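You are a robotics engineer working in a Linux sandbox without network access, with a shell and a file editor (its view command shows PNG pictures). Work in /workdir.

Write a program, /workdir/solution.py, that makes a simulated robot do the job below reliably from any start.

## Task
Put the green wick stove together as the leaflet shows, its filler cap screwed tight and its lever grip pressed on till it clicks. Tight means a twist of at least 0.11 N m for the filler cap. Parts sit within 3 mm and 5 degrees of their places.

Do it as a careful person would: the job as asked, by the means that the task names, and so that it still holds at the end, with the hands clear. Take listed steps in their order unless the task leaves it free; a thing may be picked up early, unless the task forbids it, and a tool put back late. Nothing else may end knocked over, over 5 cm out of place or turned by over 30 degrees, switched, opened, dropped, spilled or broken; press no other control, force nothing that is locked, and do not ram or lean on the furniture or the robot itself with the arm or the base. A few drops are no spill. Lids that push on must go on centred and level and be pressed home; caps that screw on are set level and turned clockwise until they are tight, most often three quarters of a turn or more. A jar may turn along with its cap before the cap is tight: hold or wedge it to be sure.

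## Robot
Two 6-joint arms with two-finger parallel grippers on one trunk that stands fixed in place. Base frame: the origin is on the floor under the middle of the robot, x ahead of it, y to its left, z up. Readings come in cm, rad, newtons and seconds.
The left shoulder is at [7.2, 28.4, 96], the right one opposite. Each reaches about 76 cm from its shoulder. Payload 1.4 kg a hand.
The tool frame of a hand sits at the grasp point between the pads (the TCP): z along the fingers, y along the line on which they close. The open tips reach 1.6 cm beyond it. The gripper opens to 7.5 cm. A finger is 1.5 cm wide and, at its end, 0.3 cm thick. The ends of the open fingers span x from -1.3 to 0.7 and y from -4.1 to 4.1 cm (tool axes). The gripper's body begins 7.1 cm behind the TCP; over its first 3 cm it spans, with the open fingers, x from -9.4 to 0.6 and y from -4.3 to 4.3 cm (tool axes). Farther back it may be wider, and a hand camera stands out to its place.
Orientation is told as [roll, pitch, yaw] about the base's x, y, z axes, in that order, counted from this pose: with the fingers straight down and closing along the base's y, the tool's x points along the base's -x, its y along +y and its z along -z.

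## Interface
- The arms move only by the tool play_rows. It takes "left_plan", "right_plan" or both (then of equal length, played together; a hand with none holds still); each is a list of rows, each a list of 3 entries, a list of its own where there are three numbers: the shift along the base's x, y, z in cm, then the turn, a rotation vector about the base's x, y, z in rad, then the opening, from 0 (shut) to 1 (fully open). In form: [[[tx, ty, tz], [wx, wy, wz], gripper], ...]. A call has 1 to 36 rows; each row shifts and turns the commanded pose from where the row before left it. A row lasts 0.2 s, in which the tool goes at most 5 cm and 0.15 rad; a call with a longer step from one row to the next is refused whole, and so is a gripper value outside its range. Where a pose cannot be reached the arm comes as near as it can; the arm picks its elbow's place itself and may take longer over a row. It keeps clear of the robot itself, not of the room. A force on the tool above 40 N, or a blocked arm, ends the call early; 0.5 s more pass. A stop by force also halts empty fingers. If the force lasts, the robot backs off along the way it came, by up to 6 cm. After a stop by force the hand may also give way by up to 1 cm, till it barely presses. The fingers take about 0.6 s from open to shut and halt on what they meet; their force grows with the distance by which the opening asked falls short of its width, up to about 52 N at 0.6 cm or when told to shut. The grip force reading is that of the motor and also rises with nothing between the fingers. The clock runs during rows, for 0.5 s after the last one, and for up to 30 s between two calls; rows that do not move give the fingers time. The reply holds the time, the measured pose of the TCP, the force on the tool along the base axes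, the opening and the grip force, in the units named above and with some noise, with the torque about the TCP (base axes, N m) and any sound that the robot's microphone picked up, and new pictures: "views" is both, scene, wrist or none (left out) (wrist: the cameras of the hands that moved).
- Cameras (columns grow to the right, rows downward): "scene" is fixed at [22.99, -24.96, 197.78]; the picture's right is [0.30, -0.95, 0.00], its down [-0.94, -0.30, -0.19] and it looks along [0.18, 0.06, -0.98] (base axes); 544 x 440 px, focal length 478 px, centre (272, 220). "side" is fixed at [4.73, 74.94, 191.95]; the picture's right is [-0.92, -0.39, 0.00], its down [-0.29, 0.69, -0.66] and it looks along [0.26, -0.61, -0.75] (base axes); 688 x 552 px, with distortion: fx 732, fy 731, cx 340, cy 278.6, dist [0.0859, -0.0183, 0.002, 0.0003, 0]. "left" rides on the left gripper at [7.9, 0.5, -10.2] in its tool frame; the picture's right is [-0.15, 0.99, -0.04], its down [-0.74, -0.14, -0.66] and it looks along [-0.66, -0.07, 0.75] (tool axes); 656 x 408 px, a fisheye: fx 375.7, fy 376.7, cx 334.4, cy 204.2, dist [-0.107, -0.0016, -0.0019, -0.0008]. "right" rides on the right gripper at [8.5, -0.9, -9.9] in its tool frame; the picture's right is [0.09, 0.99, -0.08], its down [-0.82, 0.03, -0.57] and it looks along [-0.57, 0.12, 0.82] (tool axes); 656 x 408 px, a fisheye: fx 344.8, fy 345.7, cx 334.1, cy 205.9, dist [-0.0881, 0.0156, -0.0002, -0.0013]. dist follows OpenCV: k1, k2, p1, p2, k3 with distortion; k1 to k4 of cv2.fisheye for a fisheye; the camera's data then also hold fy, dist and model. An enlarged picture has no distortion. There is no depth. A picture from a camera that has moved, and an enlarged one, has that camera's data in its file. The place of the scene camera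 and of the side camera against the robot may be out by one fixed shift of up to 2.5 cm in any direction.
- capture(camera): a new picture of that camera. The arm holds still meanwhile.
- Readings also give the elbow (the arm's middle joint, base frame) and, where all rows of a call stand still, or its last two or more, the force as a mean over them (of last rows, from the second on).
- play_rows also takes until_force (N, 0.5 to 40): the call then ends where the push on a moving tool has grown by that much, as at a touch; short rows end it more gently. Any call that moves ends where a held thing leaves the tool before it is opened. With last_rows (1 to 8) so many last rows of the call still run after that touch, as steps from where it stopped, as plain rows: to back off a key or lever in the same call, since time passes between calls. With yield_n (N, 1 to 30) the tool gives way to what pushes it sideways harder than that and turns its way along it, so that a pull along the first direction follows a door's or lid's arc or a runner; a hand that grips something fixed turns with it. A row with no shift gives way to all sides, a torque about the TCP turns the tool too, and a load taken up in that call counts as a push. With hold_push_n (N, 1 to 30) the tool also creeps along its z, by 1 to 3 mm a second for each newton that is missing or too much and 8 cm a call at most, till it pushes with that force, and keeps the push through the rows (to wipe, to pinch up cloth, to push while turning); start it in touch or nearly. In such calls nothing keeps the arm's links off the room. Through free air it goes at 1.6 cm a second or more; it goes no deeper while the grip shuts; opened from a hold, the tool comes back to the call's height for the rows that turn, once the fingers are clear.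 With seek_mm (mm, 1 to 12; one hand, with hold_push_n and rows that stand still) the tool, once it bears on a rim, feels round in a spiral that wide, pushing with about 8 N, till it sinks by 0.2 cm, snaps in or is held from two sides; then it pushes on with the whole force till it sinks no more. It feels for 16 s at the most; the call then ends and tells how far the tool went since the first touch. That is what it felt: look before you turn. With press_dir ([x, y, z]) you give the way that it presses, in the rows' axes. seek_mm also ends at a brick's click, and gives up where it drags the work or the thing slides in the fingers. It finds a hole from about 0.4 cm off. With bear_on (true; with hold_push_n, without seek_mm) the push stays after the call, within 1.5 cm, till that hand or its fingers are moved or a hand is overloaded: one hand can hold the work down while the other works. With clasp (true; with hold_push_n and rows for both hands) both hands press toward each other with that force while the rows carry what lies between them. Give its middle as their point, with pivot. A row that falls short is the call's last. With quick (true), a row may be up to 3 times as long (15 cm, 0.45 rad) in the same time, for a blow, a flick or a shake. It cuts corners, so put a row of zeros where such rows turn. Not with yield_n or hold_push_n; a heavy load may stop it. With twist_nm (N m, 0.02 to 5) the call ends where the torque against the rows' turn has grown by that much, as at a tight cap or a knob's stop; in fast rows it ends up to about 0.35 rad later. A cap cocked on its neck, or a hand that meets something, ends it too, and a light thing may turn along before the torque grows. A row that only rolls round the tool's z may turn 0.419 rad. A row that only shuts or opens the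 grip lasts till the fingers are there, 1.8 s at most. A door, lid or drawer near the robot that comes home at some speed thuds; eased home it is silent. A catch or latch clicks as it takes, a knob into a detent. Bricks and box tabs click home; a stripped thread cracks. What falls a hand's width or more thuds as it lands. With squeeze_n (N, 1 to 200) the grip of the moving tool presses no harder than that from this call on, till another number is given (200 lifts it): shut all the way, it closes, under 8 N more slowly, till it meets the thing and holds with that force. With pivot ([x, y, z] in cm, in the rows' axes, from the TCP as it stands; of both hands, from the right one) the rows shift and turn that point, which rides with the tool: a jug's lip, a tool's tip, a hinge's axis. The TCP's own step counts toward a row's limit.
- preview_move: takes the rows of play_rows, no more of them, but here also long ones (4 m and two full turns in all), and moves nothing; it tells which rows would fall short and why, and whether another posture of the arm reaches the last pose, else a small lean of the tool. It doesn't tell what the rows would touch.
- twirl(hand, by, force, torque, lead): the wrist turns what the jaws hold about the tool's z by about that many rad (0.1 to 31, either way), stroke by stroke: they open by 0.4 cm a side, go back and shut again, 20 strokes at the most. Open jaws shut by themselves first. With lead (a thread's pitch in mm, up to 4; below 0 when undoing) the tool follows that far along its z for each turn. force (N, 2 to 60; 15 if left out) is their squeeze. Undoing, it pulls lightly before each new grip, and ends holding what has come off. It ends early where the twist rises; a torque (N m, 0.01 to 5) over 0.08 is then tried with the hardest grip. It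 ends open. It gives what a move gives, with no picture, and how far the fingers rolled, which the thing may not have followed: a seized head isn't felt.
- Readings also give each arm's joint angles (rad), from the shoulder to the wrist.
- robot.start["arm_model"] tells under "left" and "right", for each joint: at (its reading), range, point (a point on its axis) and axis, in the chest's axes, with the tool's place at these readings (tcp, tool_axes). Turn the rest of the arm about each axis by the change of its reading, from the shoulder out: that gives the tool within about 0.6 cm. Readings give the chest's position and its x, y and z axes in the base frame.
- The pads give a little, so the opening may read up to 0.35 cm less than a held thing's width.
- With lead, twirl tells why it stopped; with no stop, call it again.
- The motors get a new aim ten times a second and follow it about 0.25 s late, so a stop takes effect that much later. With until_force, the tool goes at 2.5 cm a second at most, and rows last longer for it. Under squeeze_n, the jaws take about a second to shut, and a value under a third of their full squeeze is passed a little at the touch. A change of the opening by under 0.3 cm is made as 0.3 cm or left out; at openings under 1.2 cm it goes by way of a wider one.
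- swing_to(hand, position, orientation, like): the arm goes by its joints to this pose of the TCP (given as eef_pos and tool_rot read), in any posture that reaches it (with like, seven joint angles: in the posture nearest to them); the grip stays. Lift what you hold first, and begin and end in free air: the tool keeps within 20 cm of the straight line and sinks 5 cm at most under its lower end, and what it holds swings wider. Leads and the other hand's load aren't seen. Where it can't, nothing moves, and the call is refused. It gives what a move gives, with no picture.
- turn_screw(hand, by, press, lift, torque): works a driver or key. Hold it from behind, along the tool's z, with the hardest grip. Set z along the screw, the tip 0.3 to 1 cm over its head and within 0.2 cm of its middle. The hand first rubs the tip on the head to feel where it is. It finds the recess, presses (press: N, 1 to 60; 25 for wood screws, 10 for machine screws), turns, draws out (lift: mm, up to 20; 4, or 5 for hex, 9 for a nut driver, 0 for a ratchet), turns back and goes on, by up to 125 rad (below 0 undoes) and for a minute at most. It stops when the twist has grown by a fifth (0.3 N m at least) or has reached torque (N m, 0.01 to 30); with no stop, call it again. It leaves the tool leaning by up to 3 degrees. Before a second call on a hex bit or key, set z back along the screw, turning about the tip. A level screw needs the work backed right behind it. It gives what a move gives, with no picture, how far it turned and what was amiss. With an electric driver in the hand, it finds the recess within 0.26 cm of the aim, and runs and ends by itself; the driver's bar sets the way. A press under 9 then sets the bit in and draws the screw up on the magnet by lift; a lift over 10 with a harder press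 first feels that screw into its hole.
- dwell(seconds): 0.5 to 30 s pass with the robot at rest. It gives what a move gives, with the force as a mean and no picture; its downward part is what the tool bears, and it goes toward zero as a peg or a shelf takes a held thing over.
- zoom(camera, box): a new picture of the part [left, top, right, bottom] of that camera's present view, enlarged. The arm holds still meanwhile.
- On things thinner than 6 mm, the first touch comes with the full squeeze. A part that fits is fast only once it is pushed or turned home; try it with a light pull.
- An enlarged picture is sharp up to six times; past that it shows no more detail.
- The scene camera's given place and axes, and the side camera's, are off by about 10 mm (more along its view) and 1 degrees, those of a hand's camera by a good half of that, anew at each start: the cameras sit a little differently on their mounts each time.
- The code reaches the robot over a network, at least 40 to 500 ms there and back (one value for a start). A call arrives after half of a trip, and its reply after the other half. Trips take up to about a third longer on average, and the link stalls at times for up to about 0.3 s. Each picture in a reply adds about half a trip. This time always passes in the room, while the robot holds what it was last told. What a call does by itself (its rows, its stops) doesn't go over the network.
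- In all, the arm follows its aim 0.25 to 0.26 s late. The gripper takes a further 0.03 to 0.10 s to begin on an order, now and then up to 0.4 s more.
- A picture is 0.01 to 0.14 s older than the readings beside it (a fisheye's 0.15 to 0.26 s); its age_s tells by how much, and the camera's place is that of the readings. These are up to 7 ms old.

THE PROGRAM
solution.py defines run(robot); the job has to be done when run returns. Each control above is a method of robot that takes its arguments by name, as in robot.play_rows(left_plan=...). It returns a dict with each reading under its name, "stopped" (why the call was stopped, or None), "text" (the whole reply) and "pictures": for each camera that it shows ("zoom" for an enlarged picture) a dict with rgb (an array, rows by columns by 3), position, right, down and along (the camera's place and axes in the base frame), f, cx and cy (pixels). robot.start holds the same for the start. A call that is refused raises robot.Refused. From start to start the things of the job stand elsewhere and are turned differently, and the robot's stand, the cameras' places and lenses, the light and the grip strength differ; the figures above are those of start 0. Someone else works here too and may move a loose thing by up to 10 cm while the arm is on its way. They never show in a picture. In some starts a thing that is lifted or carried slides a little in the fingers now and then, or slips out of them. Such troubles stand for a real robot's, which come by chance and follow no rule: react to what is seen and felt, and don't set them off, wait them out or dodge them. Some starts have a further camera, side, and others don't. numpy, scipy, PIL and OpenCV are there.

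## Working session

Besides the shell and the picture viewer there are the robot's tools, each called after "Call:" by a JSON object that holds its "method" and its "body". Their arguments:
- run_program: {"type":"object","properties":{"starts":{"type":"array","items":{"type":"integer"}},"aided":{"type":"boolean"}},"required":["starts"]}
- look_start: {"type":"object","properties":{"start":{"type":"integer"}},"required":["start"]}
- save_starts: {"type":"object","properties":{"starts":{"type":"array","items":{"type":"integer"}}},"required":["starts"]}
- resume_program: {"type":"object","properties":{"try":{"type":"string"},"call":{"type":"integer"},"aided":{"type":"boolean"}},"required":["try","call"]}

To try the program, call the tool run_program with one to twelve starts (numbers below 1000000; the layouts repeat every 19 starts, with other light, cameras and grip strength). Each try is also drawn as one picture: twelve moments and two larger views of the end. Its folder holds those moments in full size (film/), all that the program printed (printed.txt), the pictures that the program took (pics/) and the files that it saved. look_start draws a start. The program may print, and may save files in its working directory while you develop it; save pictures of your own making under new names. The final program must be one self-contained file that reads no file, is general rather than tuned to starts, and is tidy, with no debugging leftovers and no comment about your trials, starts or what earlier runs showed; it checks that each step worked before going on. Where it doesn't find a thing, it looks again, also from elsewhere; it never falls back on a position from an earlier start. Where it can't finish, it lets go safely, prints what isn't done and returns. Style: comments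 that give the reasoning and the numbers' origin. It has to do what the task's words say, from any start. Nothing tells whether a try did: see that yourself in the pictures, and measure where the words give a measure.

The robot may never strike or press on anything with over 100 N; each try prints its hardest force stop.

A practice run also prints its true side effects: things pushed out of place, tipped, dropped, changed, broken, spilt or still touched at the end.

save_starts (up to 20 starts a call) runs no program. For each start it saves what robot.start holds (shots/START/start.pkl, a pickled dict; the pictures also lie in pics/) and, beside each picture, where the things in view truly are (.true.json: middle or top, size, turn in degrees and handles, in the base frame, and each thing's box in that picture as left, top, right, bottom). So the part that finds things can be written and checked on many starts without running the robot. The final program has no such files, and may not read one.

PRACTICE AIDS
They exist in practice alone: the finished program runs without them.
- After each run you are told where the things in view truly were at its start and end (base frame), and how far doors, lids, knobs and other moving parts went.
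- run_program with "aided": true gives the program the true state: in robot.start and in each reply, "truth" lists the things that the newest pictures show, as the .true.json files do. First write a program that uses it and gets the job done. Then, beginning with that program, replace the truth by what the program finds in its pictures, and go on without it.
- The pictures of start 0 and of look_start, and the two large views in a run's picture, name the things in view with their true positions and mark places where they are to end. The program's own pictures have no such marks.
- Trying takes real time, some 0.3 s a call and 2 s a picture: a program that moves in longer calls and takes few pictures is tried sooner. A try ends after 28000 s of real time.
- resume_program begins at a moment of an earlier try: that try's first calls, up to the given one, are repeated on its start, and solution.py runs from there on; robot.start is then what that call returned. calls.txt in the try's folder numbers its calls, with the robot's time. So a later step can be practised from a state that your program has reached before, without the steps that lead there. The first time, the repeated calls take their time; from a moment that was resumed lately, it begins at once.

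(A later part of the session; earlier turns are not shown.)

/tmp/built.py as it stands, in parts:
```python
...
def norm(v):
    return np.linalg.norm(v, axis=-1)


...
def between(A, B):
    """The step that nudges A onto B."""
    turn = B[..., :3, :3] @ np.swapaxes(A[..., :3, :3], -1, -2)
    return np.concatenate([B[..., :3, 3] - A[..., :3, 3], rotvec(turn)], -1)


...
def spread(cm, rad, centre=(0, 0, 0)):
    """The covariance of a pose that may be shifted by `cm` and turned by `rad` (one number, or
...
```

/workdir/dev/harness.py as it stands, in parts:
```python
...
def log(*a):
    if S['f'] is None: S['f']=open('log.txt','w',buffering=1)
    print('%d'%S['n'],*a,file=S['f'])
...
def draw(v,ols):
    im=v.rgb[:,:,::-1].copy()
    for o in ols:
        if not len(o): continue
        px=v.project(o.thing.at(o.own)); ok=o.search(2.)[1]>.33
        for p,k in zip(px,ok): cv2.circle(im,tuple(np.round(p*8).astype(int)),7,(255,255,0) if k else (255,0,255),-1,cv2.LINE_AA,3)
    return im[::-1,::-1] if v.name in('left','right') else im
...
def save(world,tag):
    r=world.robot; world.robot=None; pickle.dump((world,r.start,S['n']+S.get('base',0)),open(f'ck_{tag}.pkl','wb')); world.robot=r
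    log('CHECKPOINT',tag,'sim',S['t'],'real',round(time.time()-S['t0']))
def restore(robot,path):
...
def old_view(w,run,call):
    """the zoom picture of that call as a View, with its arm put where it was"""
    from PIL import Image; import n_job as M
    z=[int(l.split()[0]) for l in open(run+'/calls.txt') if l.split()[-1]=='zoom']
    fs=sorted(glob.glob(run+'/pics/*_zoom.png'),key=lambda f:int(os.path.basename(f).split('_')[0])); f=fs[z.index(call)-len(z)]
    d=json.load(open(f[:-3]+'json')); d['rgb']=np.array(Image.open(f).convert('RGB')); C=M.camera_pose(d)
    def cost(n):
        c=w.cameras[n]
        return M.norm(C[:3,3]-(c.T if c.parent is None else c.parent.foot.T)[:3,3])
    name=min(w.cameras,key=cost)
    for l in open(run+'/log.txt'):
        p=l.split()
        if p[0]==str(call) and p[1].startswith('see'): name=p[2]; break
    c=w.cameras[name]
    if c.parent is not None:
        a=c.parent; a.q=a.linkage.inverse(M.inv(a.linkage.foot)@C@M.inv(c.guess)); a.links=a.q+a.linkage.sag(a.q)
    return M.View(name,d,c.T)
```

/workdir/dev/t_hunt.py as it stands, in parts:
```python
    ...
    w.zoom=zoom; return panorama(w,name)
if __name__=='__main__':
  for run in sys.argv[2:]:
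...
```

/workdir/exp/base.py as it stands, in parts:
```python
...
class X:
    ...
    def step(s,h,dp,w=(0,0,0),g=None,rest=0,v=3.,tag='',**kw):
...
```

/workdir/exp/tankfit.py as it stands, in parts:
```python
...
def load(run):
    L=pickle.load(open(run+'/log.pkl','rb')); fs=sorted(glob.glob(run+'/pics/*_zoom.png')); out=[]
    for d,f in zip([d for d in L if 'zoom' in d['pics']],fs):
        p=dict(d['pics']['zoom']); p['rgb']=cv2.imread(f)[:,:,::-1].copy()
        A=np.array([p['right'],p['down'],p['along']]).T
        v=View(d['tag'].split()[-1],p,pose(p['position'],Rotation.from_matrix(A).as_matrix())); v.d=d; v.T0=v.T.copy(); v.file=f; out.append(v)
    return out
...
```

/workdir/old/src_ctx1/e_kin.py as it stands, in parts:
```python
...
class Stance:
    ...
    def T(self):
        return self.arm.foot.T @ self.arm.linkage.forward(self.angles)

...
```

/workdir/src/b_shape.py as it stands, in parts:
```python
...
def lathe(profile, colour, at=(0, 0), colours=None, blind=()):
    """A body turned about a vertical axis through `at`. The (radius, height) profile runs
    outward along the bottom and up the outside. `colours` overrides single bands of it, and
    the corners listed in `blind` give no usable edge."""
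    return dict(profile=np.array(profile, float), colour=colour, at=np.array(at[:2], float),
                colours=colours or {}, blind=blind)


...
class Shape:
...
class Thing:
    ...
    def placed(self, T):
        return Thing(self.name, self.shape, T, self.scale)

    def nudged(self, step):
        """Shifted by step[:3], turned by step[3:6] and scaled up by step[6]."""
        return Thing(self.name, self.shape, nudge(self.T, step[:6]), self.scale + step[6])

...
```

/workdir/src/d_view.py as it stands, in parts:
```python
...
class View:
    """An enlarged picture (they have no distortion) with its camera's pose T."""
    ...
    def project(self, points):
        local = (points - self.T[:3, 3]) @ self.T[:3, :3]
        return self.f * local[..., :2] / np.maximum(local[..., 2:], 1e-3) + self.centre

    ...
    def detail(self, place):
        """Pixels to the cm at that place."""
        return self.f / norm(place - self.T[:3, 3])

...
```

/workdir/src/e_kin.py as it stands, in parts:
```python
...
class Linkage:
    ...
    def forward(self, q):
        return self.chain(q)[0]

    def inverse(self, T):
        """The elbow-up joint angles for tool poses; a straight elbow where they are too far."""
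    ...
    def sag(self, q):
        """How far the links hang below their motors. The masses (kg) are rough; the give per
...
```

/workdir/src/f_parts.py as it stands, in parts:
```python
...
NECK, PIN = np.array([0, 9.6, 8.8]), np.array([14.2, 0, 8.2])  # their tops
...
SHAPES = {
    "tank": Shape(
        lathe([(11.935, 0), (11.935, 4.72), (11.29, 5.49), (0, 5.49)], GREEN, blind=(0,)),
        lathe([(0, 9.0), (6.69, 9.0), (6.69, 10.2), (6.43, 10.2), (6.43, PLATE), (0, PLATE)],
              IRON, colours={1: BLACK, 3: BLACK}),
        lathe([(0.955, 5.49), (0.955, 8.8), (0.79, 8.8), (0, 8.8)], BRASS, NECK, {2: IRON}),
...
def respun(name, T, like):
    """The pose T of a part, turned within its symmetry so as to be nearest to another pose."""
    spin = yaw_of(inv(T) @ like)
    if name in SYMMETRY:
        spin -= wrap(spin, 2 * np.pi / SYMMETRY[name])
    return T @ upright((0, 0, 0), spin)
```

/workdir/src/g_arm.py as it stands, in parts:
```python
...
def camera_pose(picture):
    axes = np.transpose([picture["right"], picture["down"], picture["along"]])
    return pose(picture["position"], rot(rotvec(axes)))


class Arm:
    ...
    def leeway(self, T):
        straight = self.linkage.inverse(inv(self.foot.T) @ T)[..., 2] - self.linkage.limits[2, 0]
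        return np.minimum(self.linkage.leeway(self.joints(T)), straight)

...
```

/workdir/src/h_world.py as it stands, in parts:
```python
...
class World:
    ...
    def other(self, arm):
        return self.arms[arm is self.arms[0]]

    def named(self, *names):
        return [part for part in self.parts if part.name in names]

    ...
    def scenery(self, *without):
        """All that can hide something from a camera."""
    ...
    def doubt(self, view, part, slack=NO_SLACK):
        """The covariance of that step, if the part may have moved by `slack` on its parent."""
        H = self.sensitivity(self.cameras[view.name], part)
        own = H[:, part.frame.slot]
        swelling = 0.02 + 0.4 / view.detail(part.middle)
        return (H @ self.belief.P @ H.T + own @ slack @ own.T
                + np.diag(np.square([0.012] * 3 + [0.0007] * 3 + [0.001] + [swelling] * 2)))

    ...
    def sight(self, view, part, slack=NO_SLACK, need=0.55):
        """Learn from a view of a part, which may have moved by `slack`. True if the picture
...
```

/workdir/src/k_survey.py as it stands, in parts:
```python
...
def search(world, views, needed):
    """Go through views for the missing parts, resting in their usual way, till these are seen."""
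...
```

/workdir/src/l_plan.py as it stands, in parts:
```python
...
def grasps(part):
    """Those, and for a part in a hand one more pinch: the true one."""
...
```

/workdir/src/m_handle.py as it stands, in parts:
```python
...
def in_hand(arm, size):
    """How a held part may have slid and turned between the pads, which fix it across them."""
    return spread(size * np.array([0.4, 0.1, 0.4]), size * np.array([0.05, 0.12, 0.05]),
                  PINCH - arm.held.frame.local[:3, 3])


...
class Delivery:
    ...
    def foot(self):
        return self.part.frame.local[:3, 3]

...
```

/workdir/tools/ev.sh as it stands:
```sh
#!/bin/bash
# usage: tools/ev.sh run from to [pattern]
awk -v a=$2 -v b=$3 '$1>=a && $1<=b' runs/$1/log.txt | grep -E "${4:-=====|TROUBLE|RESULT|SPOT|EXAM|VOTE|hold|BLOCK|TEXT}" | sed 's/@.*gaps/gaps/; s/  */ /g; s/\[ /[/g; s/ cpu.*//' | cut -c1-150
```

View /tmp/m.png

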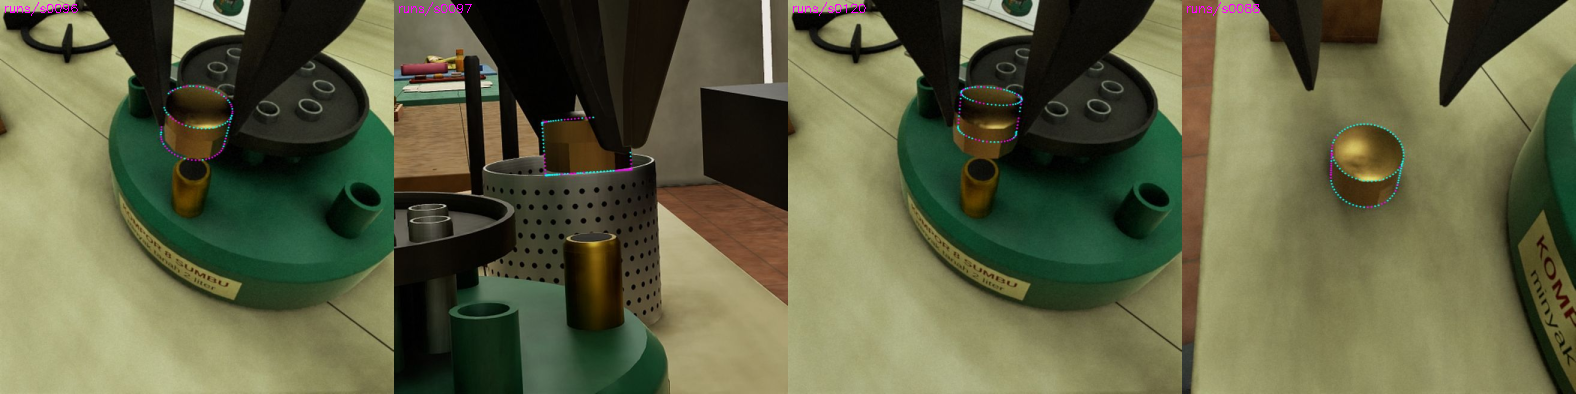

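```bash
cd /workdir && python - <<'E'
import cv2,numpy as np
o=[]
for f,(x,y) in (('s0096',(327,205)),('s0097',(325,240)),('s0088',(308,277))):
    im=cv2.imread(f'runs/033_start70/{f}.jpg'); o.append(cv2.resize(im[y-90:y+90,x-90:x+90],None,fx=2.7,fy=2.7,interpolation=cv2.INTER_CUBIC))
cv2.imwrite('/tmp/m.png',np.hstack(o))
E
sed -n 1,191p src/d_view.py
```

```text
from c_belief import *

# ---------------------------------------------------------------------------
# Pictures, and fitting shapes to the edges in them
# ---------------------------------------------------------------------------

# A step of a fit has nine numbers: shift, turn, scale, and a swelling of the thing's lower and of
# its upper end, which stands for blur, shading and errors of the shape.
STEP = 9


class View:
    """An enlarged picture (they have no distortion) with its camera's pose T."""

    def __init__(self, name, picture, T):
        self.name, self.rgb, self.T = name, picture["rgb"], T
        self.f = picture["f"]
        # The camera's data count from the picture's corner, OpenCV from the first pixel's middle.
        self.centre = np.array([picture["cx"], picture["cy"]]) - 0.5
        self.size = np.array(self.rgb.shape[1::-1])
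        self.blurred = {}

    def project(self, points):
        local = (points - self.T[:3, 3]) @ self.T[:3, :3]
        return self.f * local[..., :2] / np.maximum(local[..., 2:], 1e-3) + self.centre

    def rays(self, pixels):
        flat = (np.asarray(pixels, float) - self.centre) / self.f
        return np.concatenate([flat, np.ones(flat.shape[:-1] + (1,))], -1) @ self.T[:3, :3].T

    def detail(self, place):
        """Pixels to the cm at that place."""
        return self.f / norm(place - self.T[:3, 3])

    def inside(self, pixels, margin=3):
        return np.all((pixels > margin) & (pixels < self.size - 1 - margin), -1)

    def colours(self, pixels, blur):
        level = round(2 * np.log2(blur))
        if level not in self.blurred:
            self.blurred[level] = cv2.GaussianBlur(np.float32(self.rgb), (0, 0), 2 ** (level / 2))
        return cv2.remap(self.blurred[level], np.float32(pixels), None, cv2.INTER_LINEAR,
                         borderMode=cv2.BORDER_REPLICATE)


class Outline:
    """The edges of a thing that a view should show, with the contrast to expect between the
    places `width` pixels to either side of each."""

    def __init__(self, view, thing, others, width=1.0, most=600):
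        self.view, self.thing, self.width = view, thing, width
        eye, axes, scene = view.T[:3, 3], thing.T[:3, :3], [thing, *others]
        edges = thing.shape.edges(thing.own(eye), 6 / view.detail(thing.middle))
        own, along, out = edges
        use = np.flatnonzero(view.inside(view.project(thing.at(own))))
        self.share = len(use) / len(own)
        own, along, out = (column[thinned(use, 2 * most)] for column in edges)
        points = thing.at(own)
        seen = cast(scene, eye, points + 0.015 * out @ axes.T - eye)[0] > 1
        self.share *= seen.sum() / max(len(seen), 1)
        own, along, out, points = own[seen], along[seen], out[seen], points[seen]
        pixels = view.project(points)
        across = unit(view.project(points + 0.01 * along @ axes.T) - pixels)[:, ::-1] * [1, -1]
        sides = np.concatenate([pixels - width * across, pixels + width * across])
        before, after = np.split(tone(cast(scene, eye, view.rays(sides))[1]), 2)
        use = thinned(np.flatnonzero(norm(after - before) > 0.08), most)
        self.own, self.out, self.across = own[use], out[use], across[use]
        self.contrast = (after - before)[use]

    def __len__(self):
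        return len(self.own)

    def slopes(self):
        """Pixels by which each point moves across its edge with each number of a step."""
        thing = self.thing
        points, out = thing.at(self.own)[:, None], self.out[:, None] @ thing.T[:3, :3].T
        lever, high = points - thing.T[:3, 3], self.own[:, 2:, None] / (2 * thing.shape.middle[2])
        motions = np.concatenate([np.eye(3) + 0 * lever, np.cross(np.eye(3), lever),
                                  lever / thing.scale, out * (1 - high), out * high], 1)
        flow = (self.view.project(points + 1e-4 * motions) - self.view.project(points)) / 1e-4
        return np.einsum("nki,ni->nk", flow, self.across)

    def strength(self, before, after, rows=slice(None)):
        """From 0 to 1: how well the colours on two sides of a place suit each edge."""
        step, expected = tone(after) - tone(before), self.contrast[rows]
        size = np.sqrt(np.einsum("...i,...i", step, step)) + 1e-6
        agreement = np.einsum("nki,ni->nk", step, np.float32(unit(expected))) / size
        # A weak expected contrast may be reversed by shadows and reflections; a strong one not.
        floor = np.clip(1.0 - norm(expected) / 0.9, 0.0, 0.6)
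        return size / (size + 0.15) * np.clip(2 * agreement, floor[:, None], 1)

    def search(self, reach):
        """The best edge within `reach` pixels of each point: its offset and its strength."""
        pixels = self.view.project(self.thing.at(self.own))
        stride = max(0.5, reach / 12)
        offsets = np.arange(-14, 15) * stride
        colours = self.view.colours(pixels[:, None] + offsets[:, None] * self.across[:, None],
                                    0.7 if reach < 10 else 1.4)
        slope = norm(colours[:, 2:] - colours[:, :-2])
        strength = self.strength(colours[:, :-4], colours[:, 4:])
        left, middle, right = slope[:, :-2], slope[:, 1:-1], slope[:, 2:]
        offsets = offsets[2:-2]
        strength *= (middle >= left) & (middle > right) & (np.abs(offsets) <= reach)
        best = np.arange(len(pixels)), np.argmax(strength * np.exp(-(offsets / reach) ** 2), 1)
        fraction = (right - left)[best] / (2 * (2 * middle - left - right)[best] + 1e-6)
        return offsets[best[1]] + np.clip(fraction, -0.5, 0.5) * stride, strength[best]

    def scores(self, poses, most):
        """The mean strength of so many of the edges, for each of many trial poses."""
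        rows = thinned(np.arange(len(self)), most)
        pixels = self.view.project(apply(poses, self.own[rows] * self.thing.scale)).swapaxes(0, 1)
        aside = self.across[rows, None] * self.width
        before, after = (self.view.colours(pixels + k * aside, self.width / 2) for k in (-1, 1))
        return np.mean(self.strength(before, after, rows) * self.view.inside(pixels, 0), 0)


def thinned(items, most):
    return items[np.linspace(0, len(items) - 1, min(len(items), most)).astype(int)]


def rough_steps(view, thing, others, doubt):
    """First guesses for a fit: try poses scattered as the doubt allows, then ever closer round
    the best of them. The wider the doubt, the more guesses there are to ask for."""
    variances, axes = np.linalg.eigh(doubt)
    root, random = axes * np.sqrt(np.maximum(variances, 0)), np.random.default_rng(0)
    pixels = np.sqrt(np.mean(norm(Outline(view, thing, others, most=100).slopes() @ root) ** 2))
    for _ in range(int(np.clip(pixels / 6, pixels > 2, 5))):
        best = np.zeros((12, STEP))
        for size in 1.3 / 2.5 ** np.arange(5):
            outline = Outline(view, thing.nudged(root @ best[0]), others,
                              np.clip(size * pixels / 7, 1.5, 10), most=120)
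            if size * pixels < 2 or len(outline) < 8:
                break
            trials = np.r_[best, np.repeat(best, 100, 0) + random.normal(0, size, (1200, STEP))]
            scores = outline.scores(nudge(thing.T, (trials @ root.T)[:, :6]), 120)
            best = trials[np.argsort(0.001 * norm(trials) ** 2 - scores)[:12]]
        yield root @ best[0]


class Fit:
    """A thing drawn onto the edges of one view, from a first step and within a prior doubt.
    The picture's own cost of a step s is s @ information @ s - 2 * pull @ s."""

    def __init__(self, view, thing, others, doubt, step, reaches):
        self.support = self.count = 0
        # Edges are found to half a pixel; shapes are true to about 0.15 mm.
        variance = 0.5 ** 2 + (0.015 * view.detail(thing.middle)) ** 2
        for turn, reach in enumerate(reaches):
            if turn in (0, len(reaches) - 2):
                outline = Outline(view, thing.nudged(step), others)
                if len(outline) < 10:
                    return
            offsets, strength = outline.search(reach)
            J = outline.slopes()
            offsets = offsets + J[:, :7] @ step[:7]
            for _ in range(4):
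                weight = strength * (strength > 0.25)
                weight = weight / (1 + ((offsets - J @ step) / (0.4 * reach)) ** 2) ** 2
                # Neighbouring points err alike: all of them count as 25 at the most.
                weight *= min(0.5, 25 / (weight.sum() + 1e-9)) / variance
                self.information, self.pull = (J.T * weight) @ J, (J.T * weight) @ offsets
                step = self.best_step(doubt)
            outline.thing = thing.nudged(step)
        self.step, self.thing, self.outline = step, outline.thing, outline
        self.count, self.support = len(outline), np.mean(outline.search(2.0)[1] > 0.33)

    def best_step(self, doubt):
        return doubt @ np.linalg.solve(self.information @ doubt + np.eye(STEP), self.pull)

    def surprise(self, doubt):
        """Twice the negative log likelihood of the picture under a doubt, less a constant."""
        return (np.linalg.slogdet(self.information @ doubt + np.eye(STEP))[1]
                - self.pull @ self.best_step(doubt))


def lengthwise(view, thing, others, doubt, fit):
    """Only its ends tell that a rod has slid along itself, and they are too short to draw a fit
    from afar: try shifts, far beyond what the doubt makes likely."""
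    axis = np.r_[thing.T[:3, 2], np.zeros(STEP - 3)]

    def evidence(fit):
        ends = np.abs(fit.outline.slopes() @ axis) > 0.3 * view.detail(thing.middle)
        return np.sum(fit.outline.search(2.0)[1][ends] - 0.4)

    reach, stride = min(10 * np.sqrt(axis @ doubt @ axis), 1.6), 8 / view.detail(thing.middle)
    if fit.support < 0.55 or reach < stride or evidence(fit) > 0.5:
        return fit
    fits = [Fit(view, thing, others, doubt, fit.step + shift * axis, (5, 2))
            for shift in np.arange(-reach, reach, stride)]
    best = max((found for found in fits if found.support >= fit.support), key=evidence, default=fit)
    return best if evidence(best) > max(evidence(fit) + 2, 1) else fit
```

View /tmp/m.png

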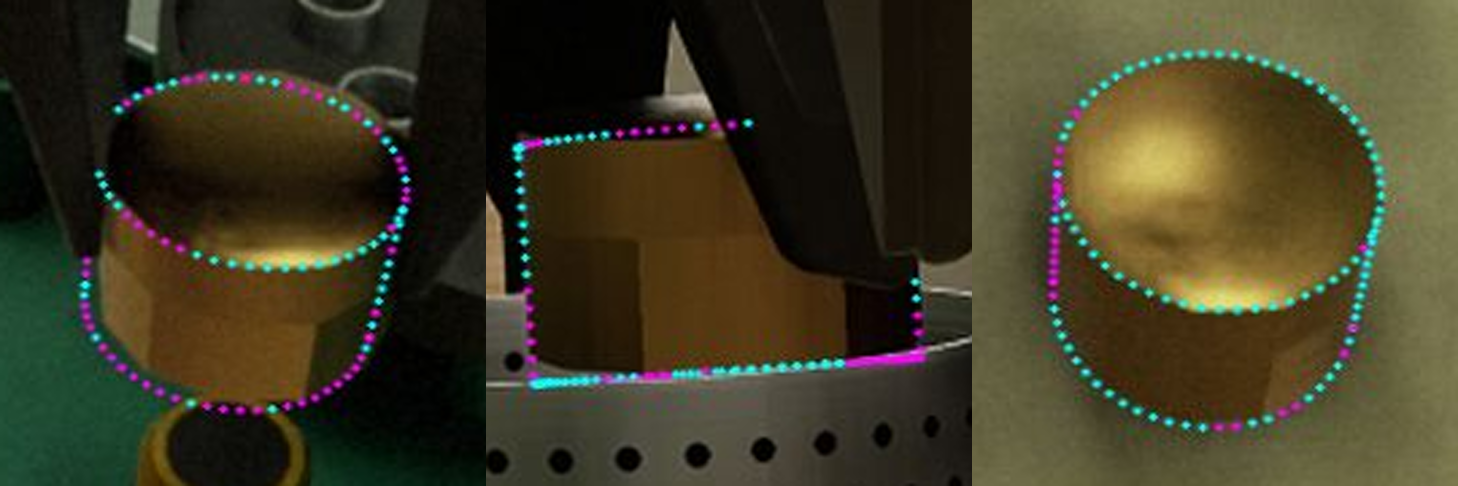

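```bash
cd /workdir && sed -n 1,95p src/b_shape.py; for d in runs/033_*; do echo -n "${d##*start}: "; grep -E "see#[0-9]+ (left|right) cap" $d/log.txt | awk '{s+=$7; n++; if($7<.65)b++} END {if(n)printf "%.2f n%d low%d\n", s/n,n,b; else print ""}'; done | xargs
```

```text
from a_geom import *

# ---------------------------------------------------------------------------
# Shapes: turned profiles and convex blocks, with their edges as a camera sees them
# ---------------------------------------------------------------------------

# Typical colours of upward faces. They only tell which way an edge's contrast should go.
WOOD, OAK, GREEN, PALE_GREEN = (205, 195, 150), (215, 160, 98), (54, 112, 72), (80, 140, 100)
IRON, BLACK, STEEL, TIN = (92, 87, 76), (36, 36, 33), (190, 186, 180), (165, 153, 112)
BRASS, RED, COTTON, PAPER = (165, 122, 15), (215, 55, 40), (255, 250, 225), (240, 235, 215)


def shade(colour, upward):
    """The room is lit from above, so walls and undersides look darker than tops."""
    return np.multiply.outer(0.62 + 0.38 * np.asarray(upward), colour)


def tone(rgb):
    """Logarithmic brightness: differences in it don't depend on exposure or colour cast."""
    return np.log(np.asarray(rgb, np.float32) + np.float32(25))


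def lathe(profile, colour, at=(0, 0), colours=None, blind=()):
    """A body turned about a vertical axis through `at`. The (radius, height) profile runs
    outward along the bottom and up the outside. `colours` overrides single bands of it, and
    the corners listed in `blind` give no usable edge."""
    return dict(profile=np.array(profile, float), colour=colour, at=np.array(at[:2], float),
                colours=colours or {}, blind=blind)


def block(corners, colour, edges=True):
    """A convex body."""
    corners = np.array(corners, float)
    hull = ConvexHull(corners)
    planes = hull.equations[np.unique(hull.equations.round(4), axis=0, return_index=True)[1]]
    lines = []
    for i, neighbours in enumerate(hull.neighbors if edges else []):
        for j in neighbours[neighbours > i]:
            a, b = hull.equations[i, :3], hull.equations[j, :3]
            if a @ b < 0.9995:
                ends = np.intersect1d(hull.simplices[i], hull.simplices[j])
                lines.append((corners[ends[0]], corners[ends[1]], unit(a + b)))
    return dict(corners=corners, planes=planes, lines=lines, colour=colour)


def box(xs, ys, zs, colour, edges=True):
    return block(list(itertools.product(xs, ys, zs)), colour, edges)


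class Shape:
    def __init__(self, *bodies):
        self.bodies = bodies
        self.blocks = [b for b in bodies if "planes" in b]
        self.lines = [line for b in self.blocks for line in b["lines"]]
        bands, tints, rings, extent = [], [], [], [b["corners"] for b in self.blocks]
        for body in (b for b in bodies if "profile" in b):
            profile, at = body["profile"], body["at"]
            normals = unit(np.diff(profile, axis=0)[:, ::-1] * [1, -1])
            for i, normal in enumerate(normals):
                bands.append(np.r_[at, profile[i], profile[i + 1]])
                tint = shade(body["colours"].get(i, body["colour"]), normal[1])
                tints.append(tint * (0.55 if normal[0] < -0.5 else 1))
            for i, corner in enumerate(profile):
                if corner[0] > 0 and i not in body["blind"]:
                    rings.append(np.r_[at, corner, unit(normals[max(i - 1, 0):i + 1].sum(0))])
                extent.append(circle(corner[0], 8, corner[1]) + [*at, 0])
        self.bands = np.array(bands).reshape(-1, 6)
        self.tints = np.array(tints).reshape(-1, 3)
        self.rings = np.array(rings).reshape(-1, 6)
        self.extent = np.concatenate(extent)
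        self.middle = (self.extent.min(0) + self.extent.max(0)) / 2
        self.radius = norm(self.extent - self.middle).max()

    def edges(self, eye, gap):
        """Points about `gap` apart on all creases and outlines: place, tangent, way out."""
        found = []
        for x, y, r, z, out_r, out_z in self.rings:
            count = int(np.clip(2 * np.pi * r / gap, 14, 90))
            angle = np.arange(count) * 2 * np.pi / count
            found.append((polar(r, angle, z) + [x, y, 0], polar(1, angle + np.pi / 2),
                          polar(out_r, angle, out_z)))
        lines = list(self.lines)
        for x, y, r0, z0, r1, z1 in self.bands[self.bands[:, 5] > self.bands[:, 3] + 0.1]:
            out_r, out_z = unit([z1 - z0, r0 - r1])
            away = np.hypot(eye[0] - x, eye[1] - y) + 1e-9
            cosine = (r0 * out_r + (z0 - eye[2]) * out_z) / (out_r * away)
            for side in (-1, 1) if abs(cosine) < 1 else ():
                angle = np.arctan2(eye[1] - y, eye[0] - x) + side * np.arccos(cosine)
                c, s = np.cos(angle), np.sin(angle)
                lines.append(np.array([[x + r0 * c, y + r0 * s, z0], [x + r1 * c, y + r1 * s, z1],
                                       [out_r * c, out_r * s, out_z]]))
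        for a, b, out in lines:
            count = int(np.clip(norm(b - a) / gap, 2, 40))
            part = (np.arange(count)[:, None] + 0.5) / count
            found.append((a + part * (b - a), unit(b - a) + 0 * part, out + 0 * part))
60: 0.79 n22 low1 61: 0.75 n48 low11 64: 0.78 n26 low6 65: 0.77 n67 low10 66: 68: 0.73 n47 low13 69: 0.74 n66 low20 70: 0.63 n50 low27 71: 0.69 n36 low14 72: 0.67 n84 low32 73: 0.76 n26 low6 74: 0.70 n36 low10
```

```bash
cd /workdir/dev && cat > t_cap2.py <<'E'
from harness import *
from n_job import *
import f_parts, d_view
class R: pass
if not os.path.exists('/tmp/capset.pkl'):
  D=[]
  for d in sorted(glob.glob('../runs/033_*')):
    L=[l.split() for l in open(d+'/log.txt') if l[0].isdigit()]
    i=[k for k,l in enumerate(L) if l[1:3]==['=====','cap'] and 'SEAT' in l]
    if not i: continue
    i=i[0]; ck=[l[2] for l in L[:i] if l[1]=='CHECKPOINT'][-1]; w=restore(R(),f'{d}/ck_{ck}.pkl'); cap=w.named('cap')[0]
    arm=w.arms[L[i][3]=='right']; tilt=round(int(L[i][9])/7.5)+18; g=grasps(cap)[0][0,tilt,0]
    j=next(k for k in range(i,len(L)) if L[k][1]=='hold'); e=next(k for k in range(j,len(L)) if L[k][1]=='bear')
    calls=sorted({int(l[0]) for l in L[j:e] if l[1].startswith('see#') and l[3]=='cap'}); calls=calls[:1]+calls[-1:]
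    z=[int(l.split()[0]) for l in open(d+'/calls.txt') if l.split()[-1]=='zoom']
    fs=sorted(glob.glob(d+'/pics/*_zoom.png'),key=lambda f:int(os.path.basename(f).split('_')[0]))
    for c in calls:
        V=[]
        for k in range(c-3,c+1):
            if k not in z: continue
            f=fs[z.index(k)-len(z)]; p=json.load(open(f[:-3]+'json')); C=camera_pose(p)
            if C[2,3]>150: continue
            p['rgb']=cv2.imread(f)[:,:,::-1].copy()
            a=arm if norm((C@inv(arm.camera.guess))[:3,3]-w.tank.at(NECK))<9 else w.other(arm)
            a.q=a.linkage.inverse(inv(a.linkage.foot)@C@inv(a.camera.guess)); a.links=a.q+a.linkage.sag(a.q); V.append(View(a.side,p,a.camera.T))
        arm.held=cap; arm.gap=3.15*w.scale; cap.frame.put(arm,arm.T@inv(g),spread(.1,.03))
        for v in V: w.sight(v,w.tank)
        for v in V: v.T=w.cameras[v.name].T; v.blurred={}; D.append((d[-2:],v,cap.placed(cap.T),w.scenery(cap),w.doubt(v,cap,in_hand(arm,1)),v.name==arm.side))
  pickle.dump(D,open('/tmp/capset.pkl','wb'))
D=pickle.load(open('/tmp/capset.pkl','rb'))
def test(name,shape,tol,show=0):
    out=[];ims=[]
    for n,v,th,oth,db,own in D:
        th.shape=shape; k=max(2,tol*v.detail(th.middle)); f=Fit(v,th,oth,db,np.zeros(9),[max(r,k) for r in (9,6,4,3,2,2)])
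        if not f.count: continue
        bad=[Fit(v,th.nudged(np.r_[s,0,0,0,0]),oth,db,np.zeros(9),[max(r,k) for r in (9,6,4,3,2,2)]) for s in ((0,0,-1.2),(1,1,0))]
        out.append([own,np.mean(f.outline.search(k)[1]>.33),np.mean([np.mean(b.outline.search(k)[1]>.33) if b.count else 0 for b in bad]),norm(f.step[3:5])/DEG,norm((f.thing.middle-th.middle)[:2]),f.step[2],*f.step[7:]])
        x,y=v.project(th.middle).astype(int); im=draw(v,[f.outline])[::-1,::-1]; ims.append(cv2.getRectSubPix(np.ascontiguousarray(im),(190,190),(int(x),int(y)))[::-1,::-1])
    o=np.array(out)
    for s in (1,0): q=o[o[:,0]==s]; print(name,tol,'own' if s else 'oth',len(q),'sup %.2f min %.2f false %.2f tilt %.1f xy %.2f z %.2f sw %.3f %.3f'%(q[:,1].mean(),q[:,1].min(),*q[:,2:].mean(0)))
    if show: cv2.imwrite('/tmp/m.png',np.vstack([np.hstack(ims[i:i+32:4]) for i in range(2)]))
if __name__=='__main__':
  test('old',SHAPES['cap'],0); test('old',SHAPES['cap'],.09)
  for r in (1.48,1.54):
    test('new%.2f'%r,Shape(lathe([(0,0),(r,0),(r,1.15),(1.61,1.15),(1.61,1.95),(0,2.1)],BRASS,blind=(2,3))),.09,1)
E
python t_cap2.py
```

```text
old 0 own 22 sup 0.59 min 0.41 false 0.32 tilt 1.5 xy 0.14 z 0.00 sw -0.001 -0.002
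old 0 oth 19 sup 0.64 min 0.21 false 0.30 tilt 1.6 xy 0.07 z 0.05 sw -0.007 -0.004
old 0.09 own 22 sup 0.66 min 0.51 false 0.38 tilt 1.6 xy 0.15 z -0.00 sw -0.001 -0.001
old 0.09 oth 19 sup 0.72 min 0.29 false 0.36 tilt 1.6 xy 0.07 z 0.05 sw -0.008 -0.005
new1.48 0.09 own 22 sup 0.63 min 0.49 false 0.41 tilt 2.1 xy 0.25 z 0.17 sw 0.014 -0.002
new1.48 0.09 oth 19 sup 0.65 min 0.28 false 0.36 tilt 2.2 xy 0.07 z 0.05 sw 0.008 -0.001
new1.54 0.09 own 22 sup 0.66 min 0.54 false 0.41 tilt 1.5 xy 0.17 z 0.09 sw 0.006 -0.000
new1.54 0.09 oth 19 sup 0.68 min 0.32 false 0.36 tilt 2.1 xy 0.07 z 0.05 sw 0.005 0.001
```

View /tmp/m.png

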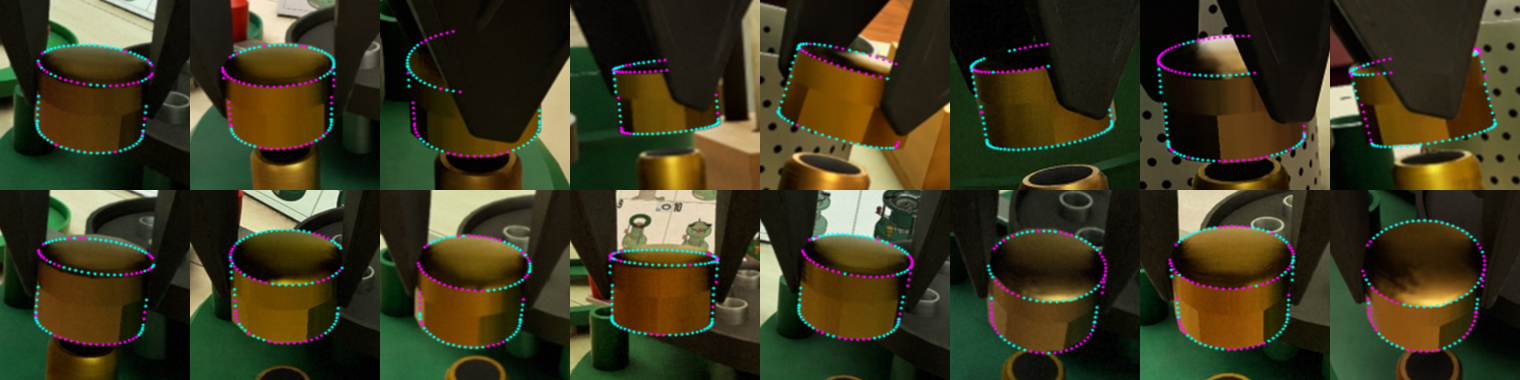

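```bash
cd /workdir && awk '($1>=1180 && $1<=1188)' runs/033_start69/log.txt | grep -E "rack|=====" | cut -c1-120 | awk '!s[$3 $4 $6 $8]++' | head -12; echo; awk '($1>=1495 && $1<=1503)' runs/033_start69/log.txt | grep -E "rack|=====" | cut -c1-130 | awk '!s[$1 $3 $4 $6 $8]++' | head -16; tools/ev.sh 033_start69 1188 1700 | grep -v VOTE
```

```text
1180 ===== post right q 1.16 pinch 0 tilt 30 [ 22.52 -57.33  72.27] [45.49 -6.68 79.61] SEAT cpu 297
1188  see#1452 right long rack False sup 0.20 n44 sh0.10 step [ 0.65  0.89 -0.1 ] [  0.1   -0.17 -12.47] sw 0.000 
1188  see#1453 left long rack False sup 0.39 n277 sh0.75 step [ 0.65 -0.79  0.16] [ 0.56 -0.28 -0.99] sw 0.001 
1188  see#1454 side long rack False sup 0.16 n212 sh0.60 step [-1.41 -0.35  0.01] [ 0.04  0.11 -3.44] sw 0.011 
1188  see#1455 scene long rack False sup 0.27 n77 sh0.24 step [-0.78 -1.98  0.15] [ 0.06  0.05 -4.31] sw 0.013 
1188  see#1468 right long rack False sup 0.09 n57 sh0.13 step [ 0.02  0.15 -0.14] [ 0.19 -0.05  0.02] sw -0.000 
1188  see#1469 left long rack False sup 0.24 n205 sh0.57 step [-0.21 -0.45  0.74] [-0.87  0.25 -0.12] sw -0.017 
1188  see#1470 side long rack False sup 0.05 n174 sh0.51 step [-0.01  0.    0.01] [ 0.01  0.01 -0.01] sw 0.002 
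1188  see#1471 scene long rack False sup 0.08 n116 sh0.38 step [ 0.02  0.02 -0.04] [ 0.03 -0.03  0.  ] sw -0.003 
1188   VOTE long rack False [0. 0. 0.] [0. 0. 0.] [0.03, 0.04, 0.05, 0.08]
1188 TROUBLE the long rack isn't where it was @ carry2:77 carry:22 pick:99 come_down:89 lose:95 gaps [7.14, 2.38]

1498  see#2492 right long rack None sup 0.98 n82 sh0.21 step [-0.22 -0.37  0.72] [-5.31  3.01 -0.3 ] sw 0.000 
1498  see#2493 left long rack True sup 0.84 n207 sh0.73 step [-0.31 -0.17  0.81] [-5.66  3.61 -0.75] sw -0.022 LOOSE
1498  see#2494 side long rack True sup 0.66 n237 sh0.65 step [-0.   -0.11 -0.12] [ 0.32  0.38 -0.43] sw -0.005 
1498  see#2495 scene long rack True sup 0.96 n85 sh0.26 step [ 0.02 -0.02  0.02] [ 0.04  0.06 -0.06] sw 0.002 
1498  see#2499 right long rack True sup 0.99 n83 sh0.21 step [0.01 0.02 0.01] [0.01 0.01 0.16] sw 0.000 
1498  see#2500 side long rack True sup 0.67 n226 sh0.62 step [0.33 0.23 1.02] [-1.38 -1.81 -2.06] sw -0.015 LOOSE
1498  see#2501 scene long rack True sup 0.70 n113 sh0.35 step [-0.23 -0.05 -0.08] [0.5  1.36 1.78] sw -0.046 LOOSE
1498  see#2502 right long rack False sup 0.43 n82 sh0.21 step [-0.11 -0.09  0.15] [0.23 0.04 0.24] sw 0.000 
1498  see#2503 left long rack True sup 0.81 n207 sh0.73 step [-0.31 -0.28 -0.14] [-4.63  3.5  -0.09] sw -0.007 LOOSE
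1498  see#2504 scene long rack True sup 0.93 n111 sh0.35 step [ 0.01 -0.05  0.19] [-0.06  0.14 -0.19] sw 0.001 
1498  see#2505 right long rack None sup 0.79 n82 sh0.21 step [ 0.05 -0.38  0.28] [-1.44  2.19  2.15] sw 0.000 
1498  see#2506 left long rack False sup 0.35 n211 sh0.75 step [-0.07 -0.01  0.05] [-0.62  0.6  -0.26] sw -0.010 
1498  see#2507 side long rack False sup 0.39 n236 sh0.65 step [-0.24  0.03 -0.18] [-0.06  0.68 -1.66] sw -0.019 
1498  see#2509 left long rack False sup 0.33 n212 sh0.75 step [ 0.01  0.01 -0.03] [-0.06  0.06 -0.02] sw -0.006 
1498  see#2510 side long rack False sup 0.26 n233 sh0.64 step [-0.  0.  0.] [-0.01  0.    0.  ] sw -0.011 
1498  see#2511 scene long rack True sup 0.87 n112 sh0.35 step [ 0.02 -0.03  0.02] [-0.02 -0.01 -0.05] sw 0.037 
1188 TROUBLE the long rack isn't where it was gaps [7.14, 2.38]
1205 SPOT scene long rack 0.89 [23.31 -55.77 74.51] up 1.0
1211 EXAMINE long rack True [23.31 -55.77 74.51]
1211 ===== post right q 1.10 pinch 0 tilt 22 [18.88 -58.91 75.07] [45.5 -6.68 79.61] SEAT
1227 hold post 0.99
1362 RESULT post 0.13 [-0.02 0.01 0.01] [-0.08 -0.06 0. ]
1363 ===== post right q 1.17 pinch 0 tilt 22 [21.59 -60.29 75.04] [41.32 -21.32 79.6 ] SEAT
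1377 hold post 0.97
1503 TROUBLE it can't be seen whether the post has come out of its rack gaps [7.14, 0.99]
1509 ===== post right q 1.05 pinch 2 tilt -135 [22.72 -61.73 84.68] [41.32 -21.31 79.59] SEAT
1538 RESULT post 0.07 [0.02 -0.01 -0.01] [0.02 -0.09 0. ]
1539 ===== ring right q 1.11 pinch 0 tilt 22 [53.64 -64.56 74.49] [47.64 -15.19 91.59] SEAT
1548 TROUBLE the long rack isn't where it was gaps [7.14, 6.09]
1566 SPOT scene long rack 0.88 [22.65 -56.82 74.49] up 1.0
1572 EXAMINE long rack True [22.65 -56.82 74.49]
1572 ===== ring right q 1.10 pinch 0 tilt 22 [53.64 -64.56 74.49] [47.64 -15.19 91.59] SEAT
1586 hold ring 4.28
1617 RESULT ring 0.25 [0.07 0.02 0.03] [0.01 -0.01 0.11]
1618 ===== stand right q 0.42 pinch 0 tilt 7 [42.21 14.24 74.5 ] [47.64 -15.2 93.27] SEAT
1638 hold stand 0.94
1670 RESULT stand 0.29 [-0.04 -0.08 0.03] [0.05 0.05 -0.24]
```

```bash
cd /workdir && tools/ev.sh 033_start69 960 1179 "=====|VOTE long|hold|RESULT|VOTE post" | cut -c1-120 | tail -32; echo;  tools/ev.sh 033_start69 1470 1510 "VOTE" | cut -c1-120
```

```text
967 RESULT wide sleeve 0.25 [0.07 0.03 0.06] [0.15 -0.1 -0. ]
968 ===== shield right q 0.69 pinch 0 tilt 38 [31.97 -38.46 74.53] [47.62 -15.21 83.26] SEAT
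981 hold shield 0.27
1027 RESULT shield 0.21 [0.03 0.03 0.09] [0.08 -0.05 0. ]
1028 ===== post right q 1.16 pinch 0 tilt 30 [24.45 -48.71 75.09] [56.08 -17.65 79.63] SEAT
1036 VOTE long rack True [-0.01 -0. 0. ] [-0.01 -0.01 -0.01] [0.91, 1.0, 1.0, 0.3]
1040 VOTE long rack True [-0. -0. 0.] [-0.01 -0. -0.01] [0.92, 1.0, 1.0, 0.28]
1046 hold post 0.99
1052 VOTE long rack True [-0.62 0.89 0.36] [1.6 1.13 0.02] [1.0, 0.77, 0.97, 0.26]
1057 VOTE long rack True [0.13 -0.46 1.44] [-0.7 -0.23 -0.32] [1.0, 0.85, 0.82, 0.34]
1064 VOTE long rack True [0.13 -0.35 -0.13] [-0.56 -0.11 -0.52] [0.99, 0.85, 0.82, 0.52]
1071 VOTE long rack True [-0.01 -0.04 -0.31] [-0.04 0.25 -0.38] [0.99, 0.86, 0.79, 0.43]
1078 VOTE long rack True [-0.19 -0.02 -0.29] [0.01 0.51 -0.76] [1.0, 0.78, 0.82, 0.27]
1085 VOTE long rack True [-0.2 -0.04 -0.3 ] [-0.04 0.5 -0.87] [0.99, 0.79, 0.9, 0.26]
1092 VOTE long rack True [-0.13 -0.1 -0.07] [-0.1 0.4 -0.38] [0.98, 0.76, 0.9, 0.25]
1099 VOTE long rack True [-0.18 0.1 -0.12] [0.25 0.4 -0.42] [0.98, 0.73, 0.91, 0.29]
1106 VOTE long rack True [0.08 -0.12 0.33] [-0.06 -0.09 -0.31] [0.99, 0.76, 0.88, 0.28]
1113 VOTE long rack True [-0.26 0.23 -0.15] [0.32 0.36 -0.36] [0.99, 0.74, 0.91, 0.27]
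1113 VOTE post True [-0.04 -0. -0.05] [0.03 0.27 0.02] [0.78, 0.94, 0.98, 0.65]
1120 VOTE long rack True [0.1 -0.25 0.15] [0.18 0.09 -0.42] [0.99, 0.77, 0.89, 0.27]
1120 VOTE post True [-0.06 -0.07 -0.14] [-0.3 0.3 0.28] [0.73, 0.9, 1.0, 0.65]
1127 VOTE long rack True [-0.32 0.33 -0.2 ] [1.7 0.8 -0.53] [0.99, 0.73, 0.94, 0.26]
1127 VOTE post True [-0.08 0.05 -0.58] [0.28 0.1 0.04] [0.77, 1.0, 1.0, 0.65]
1132 VOTE long rack True [0.02 -0.01 0.59] [0.02 -0.11 -0.03] [0.99, 0.82, 0.91, 0.23]
1139 VOTE long rack True [-0.03 0.13 -0.35] [3.33 0.42 -0.48] [1.0, 0.8, 0.93, 0.22]
1139 VOTE post True [-0.04 -0.01 -0.27] [-0.04 0.15 0.08] [1.0, 1.0, 1.0, 0.65]
1144 VOTE long rack True [-0.07 0.55 0.74] [6.11 -1. -1.1 ] [0.73, 0.54, 0.99, 0.24]
1149 VOTE long rack True [0.4 0.29 -3.28] [2.3 -3.86 -4.55] [0.41, 0.56, 0.69, 0.2]
1179 RESULT post 0.12 [0.01 0.03 -0.03] [0.02 0.01 0. ]

1474 VOTE long rack True [0. 0.11 -0.09] [-0.21 0.08 0.3 ] [1.0, 0.81, 0.63, 0.9]
1474 VOTE post True [0.04 -0.22 -0.09] [-1.02 -0.11 0.75] [0.73, 0.92, 1.0, 0.65]
1481 VOTE long rack True [0.08 -0.22 -0.13] [-1.46 0.04 0.08] [1.0, 0.78, 0.68, 0.93]
1481 VOTE post True [0. 0.12 -0.3 ] [0.54 -0.09 -0.03] [0.95, 0.86, 0.9, 0.65]
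1486 VOTE long rack True [-0.04 0.14 0.38] [-0.21 0.04 0.14] [1.0, 0.82, 0.67, 0.9]
1486 VOTE post True [0.06 -0.08 -0.1 ] [-0.34 -0.27 0.05] [1.0, 0.94, 1.0, 0.65]
1493 VOTE long rack True [0.17 -0.64 -0.04] [-4.07 0.68 -0.06] [0.98, 0.85, 0.67, 0.89]
1498 VOTE long rack True [-0.31 -0.36 0.76] [-5.63 3.85 -1.02] [0.99, 0.84, 0.7, 0.96]
1503 VOTE long rack False [0. 0. 0.] [0. 0. 0.] [0.0, 0.23, 0.1, 0.41]
```

```bash
cd /workdir && grep -h -B1 "  AT" runs/033_*/log.txt | grep -v "^--" | sed 's/TEXT play_rows None//; s/out of reach, approached as far as the arm can//' | cut -c1-260 | head -16; cd dev; cat > x2.py <<'E'
from harness import *
from n_job import *
class R: pass
for d in sorted(glob.glob('../runs/033_*')):
    ck=sorted(glob.glob(d+'/ck_[0-9]*.pkl'),key=lambda f:int(f.split('_')[-1][:-4]))[-1]
    a=restore(R(),d+'/ck_survey.pkl'); b=restore(R(),ck); o=[]
    for n in ('long rack','short rack','tank'):
        if b.named(n): e=between(a.named(n)[0].T,respun(n,b.named(n)[0].T,a.named(n)[0].T)); o+=[round(float(norm(e[:2])),1),round(e[5]/DEG)]
    Q=[]
    for f in glob.glob(d+'/pics/*_zoom.json'):
        C=camera_pose(json.load(open(f)))
        if C[2,3]>150: continue
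        for arm in a.arms:
            T=inv(arm.linkage.foot)@C@inv(arm.camera.guess); q=arm.linkage.inverse(T)
            if arm.linkage.leeway(q)>-.05 and norm(between(T,arm.linkage.forward(q)))<.01 and (abs(q[4])<1.2): Q.append(q*[arm.outward,1,1,1,1,1])
    Q=np.array(Q); print(d[-2:],o,Q.min(0)[:3],Q.max(0)[:3])
print(a.arms[1].linkage.foot[:3,3],a.arms[1].linkage.lengths)
E
python x2.py
```

```text
1046  left hand : row 6 (row 6: the arm would meet the robot's body; short by 1.2 cm and 0.07 rad)
1046   AT ([21.52, 26.06, 96.86], [0.115, -0.728, -0.63], [0.117, -1.021, 0.0, 2.512, 0.946, 1.344, -0.386]) ([1.86, -54.81, 102.99], [0.019, -0.326, -1.878], [-1.742, -0.194, 0.0, 1.794, 1.215, 1.595, 0.127]) 
1455  right hand : row 3 (row 3: the arm would meet the other arm; short by 1.2 cm and 0.105 rad)
1455   AT ([40.79, -16.25, 97.07], [-0.079, -0.785, -1.338], [0.834, 0.806, 0.0, 0.873, 0.777, 1.148, -0.384]) ([29.92, -26.02, 95.67], [-0.141, -0.714, -0.936], [0.489, -0.086, 0.0, 2.053, 1.234, 2.293, 1.499]) 
1542  right hand : row 7 (row 7: the arm would meet the robot's body; short by 3.1 cm and 0.105 rad)
1542   AT ([-0.94, 55.99, 103.23], [0.021, -0.37, 1.843], [-1.817, -0.166, 0.0, 1.77, 1.168, 1.602, 0.026]) ([23.53, -35.05, 97.27], [0.222, -0.607, -0.682], [-0.379, -0.827, 0.0, 2.431, 0.897, 1.527, 0.25]) 
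148  right hand : row 9 (row 9: the arm would meet the other arm; short by 2.3 cm and 0.052 rad)
148   AT ([49.68, 18.71, 103.0], [0.331, -0.27, -1.765], [0.262, 0.414, 0.0, 1.154, 1.215, 1.339, -1.415]) ([36.59, 13.7, 85.8], [-0.012, -0.555, 0.984], [0.962, 0.756, 0.0, 1.323, 0.51, 1.571, -0.019]) 
1049  right hand : row 10 (row 10: the arm would meet the robot's body; short by 1.0 cm and 0.017 rad)
1049   AT ([-1.08, 55.58, 103.52], [0.018, -0.356, 1.818], [-1.831, -0.166, 0.0, 1.756, 1.196, 1.585, -0.01]) ([17.43, -37.45, 96.14], [-0.201, 0.156, 1.71], [-0.152, -0.908, 0.0, 2.457, 1.354, 1.66, -1.888]) 
1759  right hand : row 7 (row 7: the arm would meet the robot's body; short by 1.4 cm and 0.07 rad)
1759   AT ([-1.87, 55.15, 103.37], [0.035, -0.368, 1.831], [-1.855, -0.187, 0.0, 1.782, 1.176, 1.597, -0.023]) ([20.22, -21.08, 97.74], [-0.056, -0.616, 0.773], [0.527, -0.852, 0.0, 2.402, 0.979, 1.485, -0.201]) 
60 [0.5, 4, 0.1, 0, 0.1, 0] [-1.21 -0.62  0.48] [0.84 1.28 2.61]
61 [4.4, 4, 0.2, 0, 0.2, 0] [-1.3  -0.85  0.53] [1.11 1.3  2.59]
64 [3.3, -5, 0.1, 0, 0.1, 0] [-1.52 -0.73  0.49] [1.28 1.18 2.62]
65 [0.3, -2, 0.1, 0] [-1.55 -0.85  0.5 ] [1.79 1.17 2.51]
66 [0.0, 0, 0.0, 0, 0.0, 0] [-1.18 -0.81  0.67] [0.98 0.91 2.5 ]
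68 [19.3, -2, 0.1, 0, 0.3, 0] [-1.34 -0.92  0.59] [1.74 1.2  2.64]
69 [4.7, -41, 0.1, 0, 0.1, 0] [-1.28 -0.65  0.51] [1.53 1.16 2.62]
70 [0.7, 1, 0.1, 0, 0.0, 0] [-1.6  -1.08  0.58] [0.68 1.06 2.64]
71 [1.1, -7, 0.2, 0, 0.1, 0] [-1.27 -0.81  0.52] [1.21 1.16 2.56]
72 [0.3, 0, 0.2, 0, 0.3, 0] [-1.35 -0.73  0.69] [1.19 1.06 2.62]
73 [0.7, -1, 0.1, 0, 0.1, 0] [-1.37 -1.04  0.58] [0.99 1.17 2.52]
74 [0.2, 0] [-1.74 -0.93  0.43] [1.79 1.09 2.71]
[  6.   -30.    95.99] [26.4  25.23  7.41]
```

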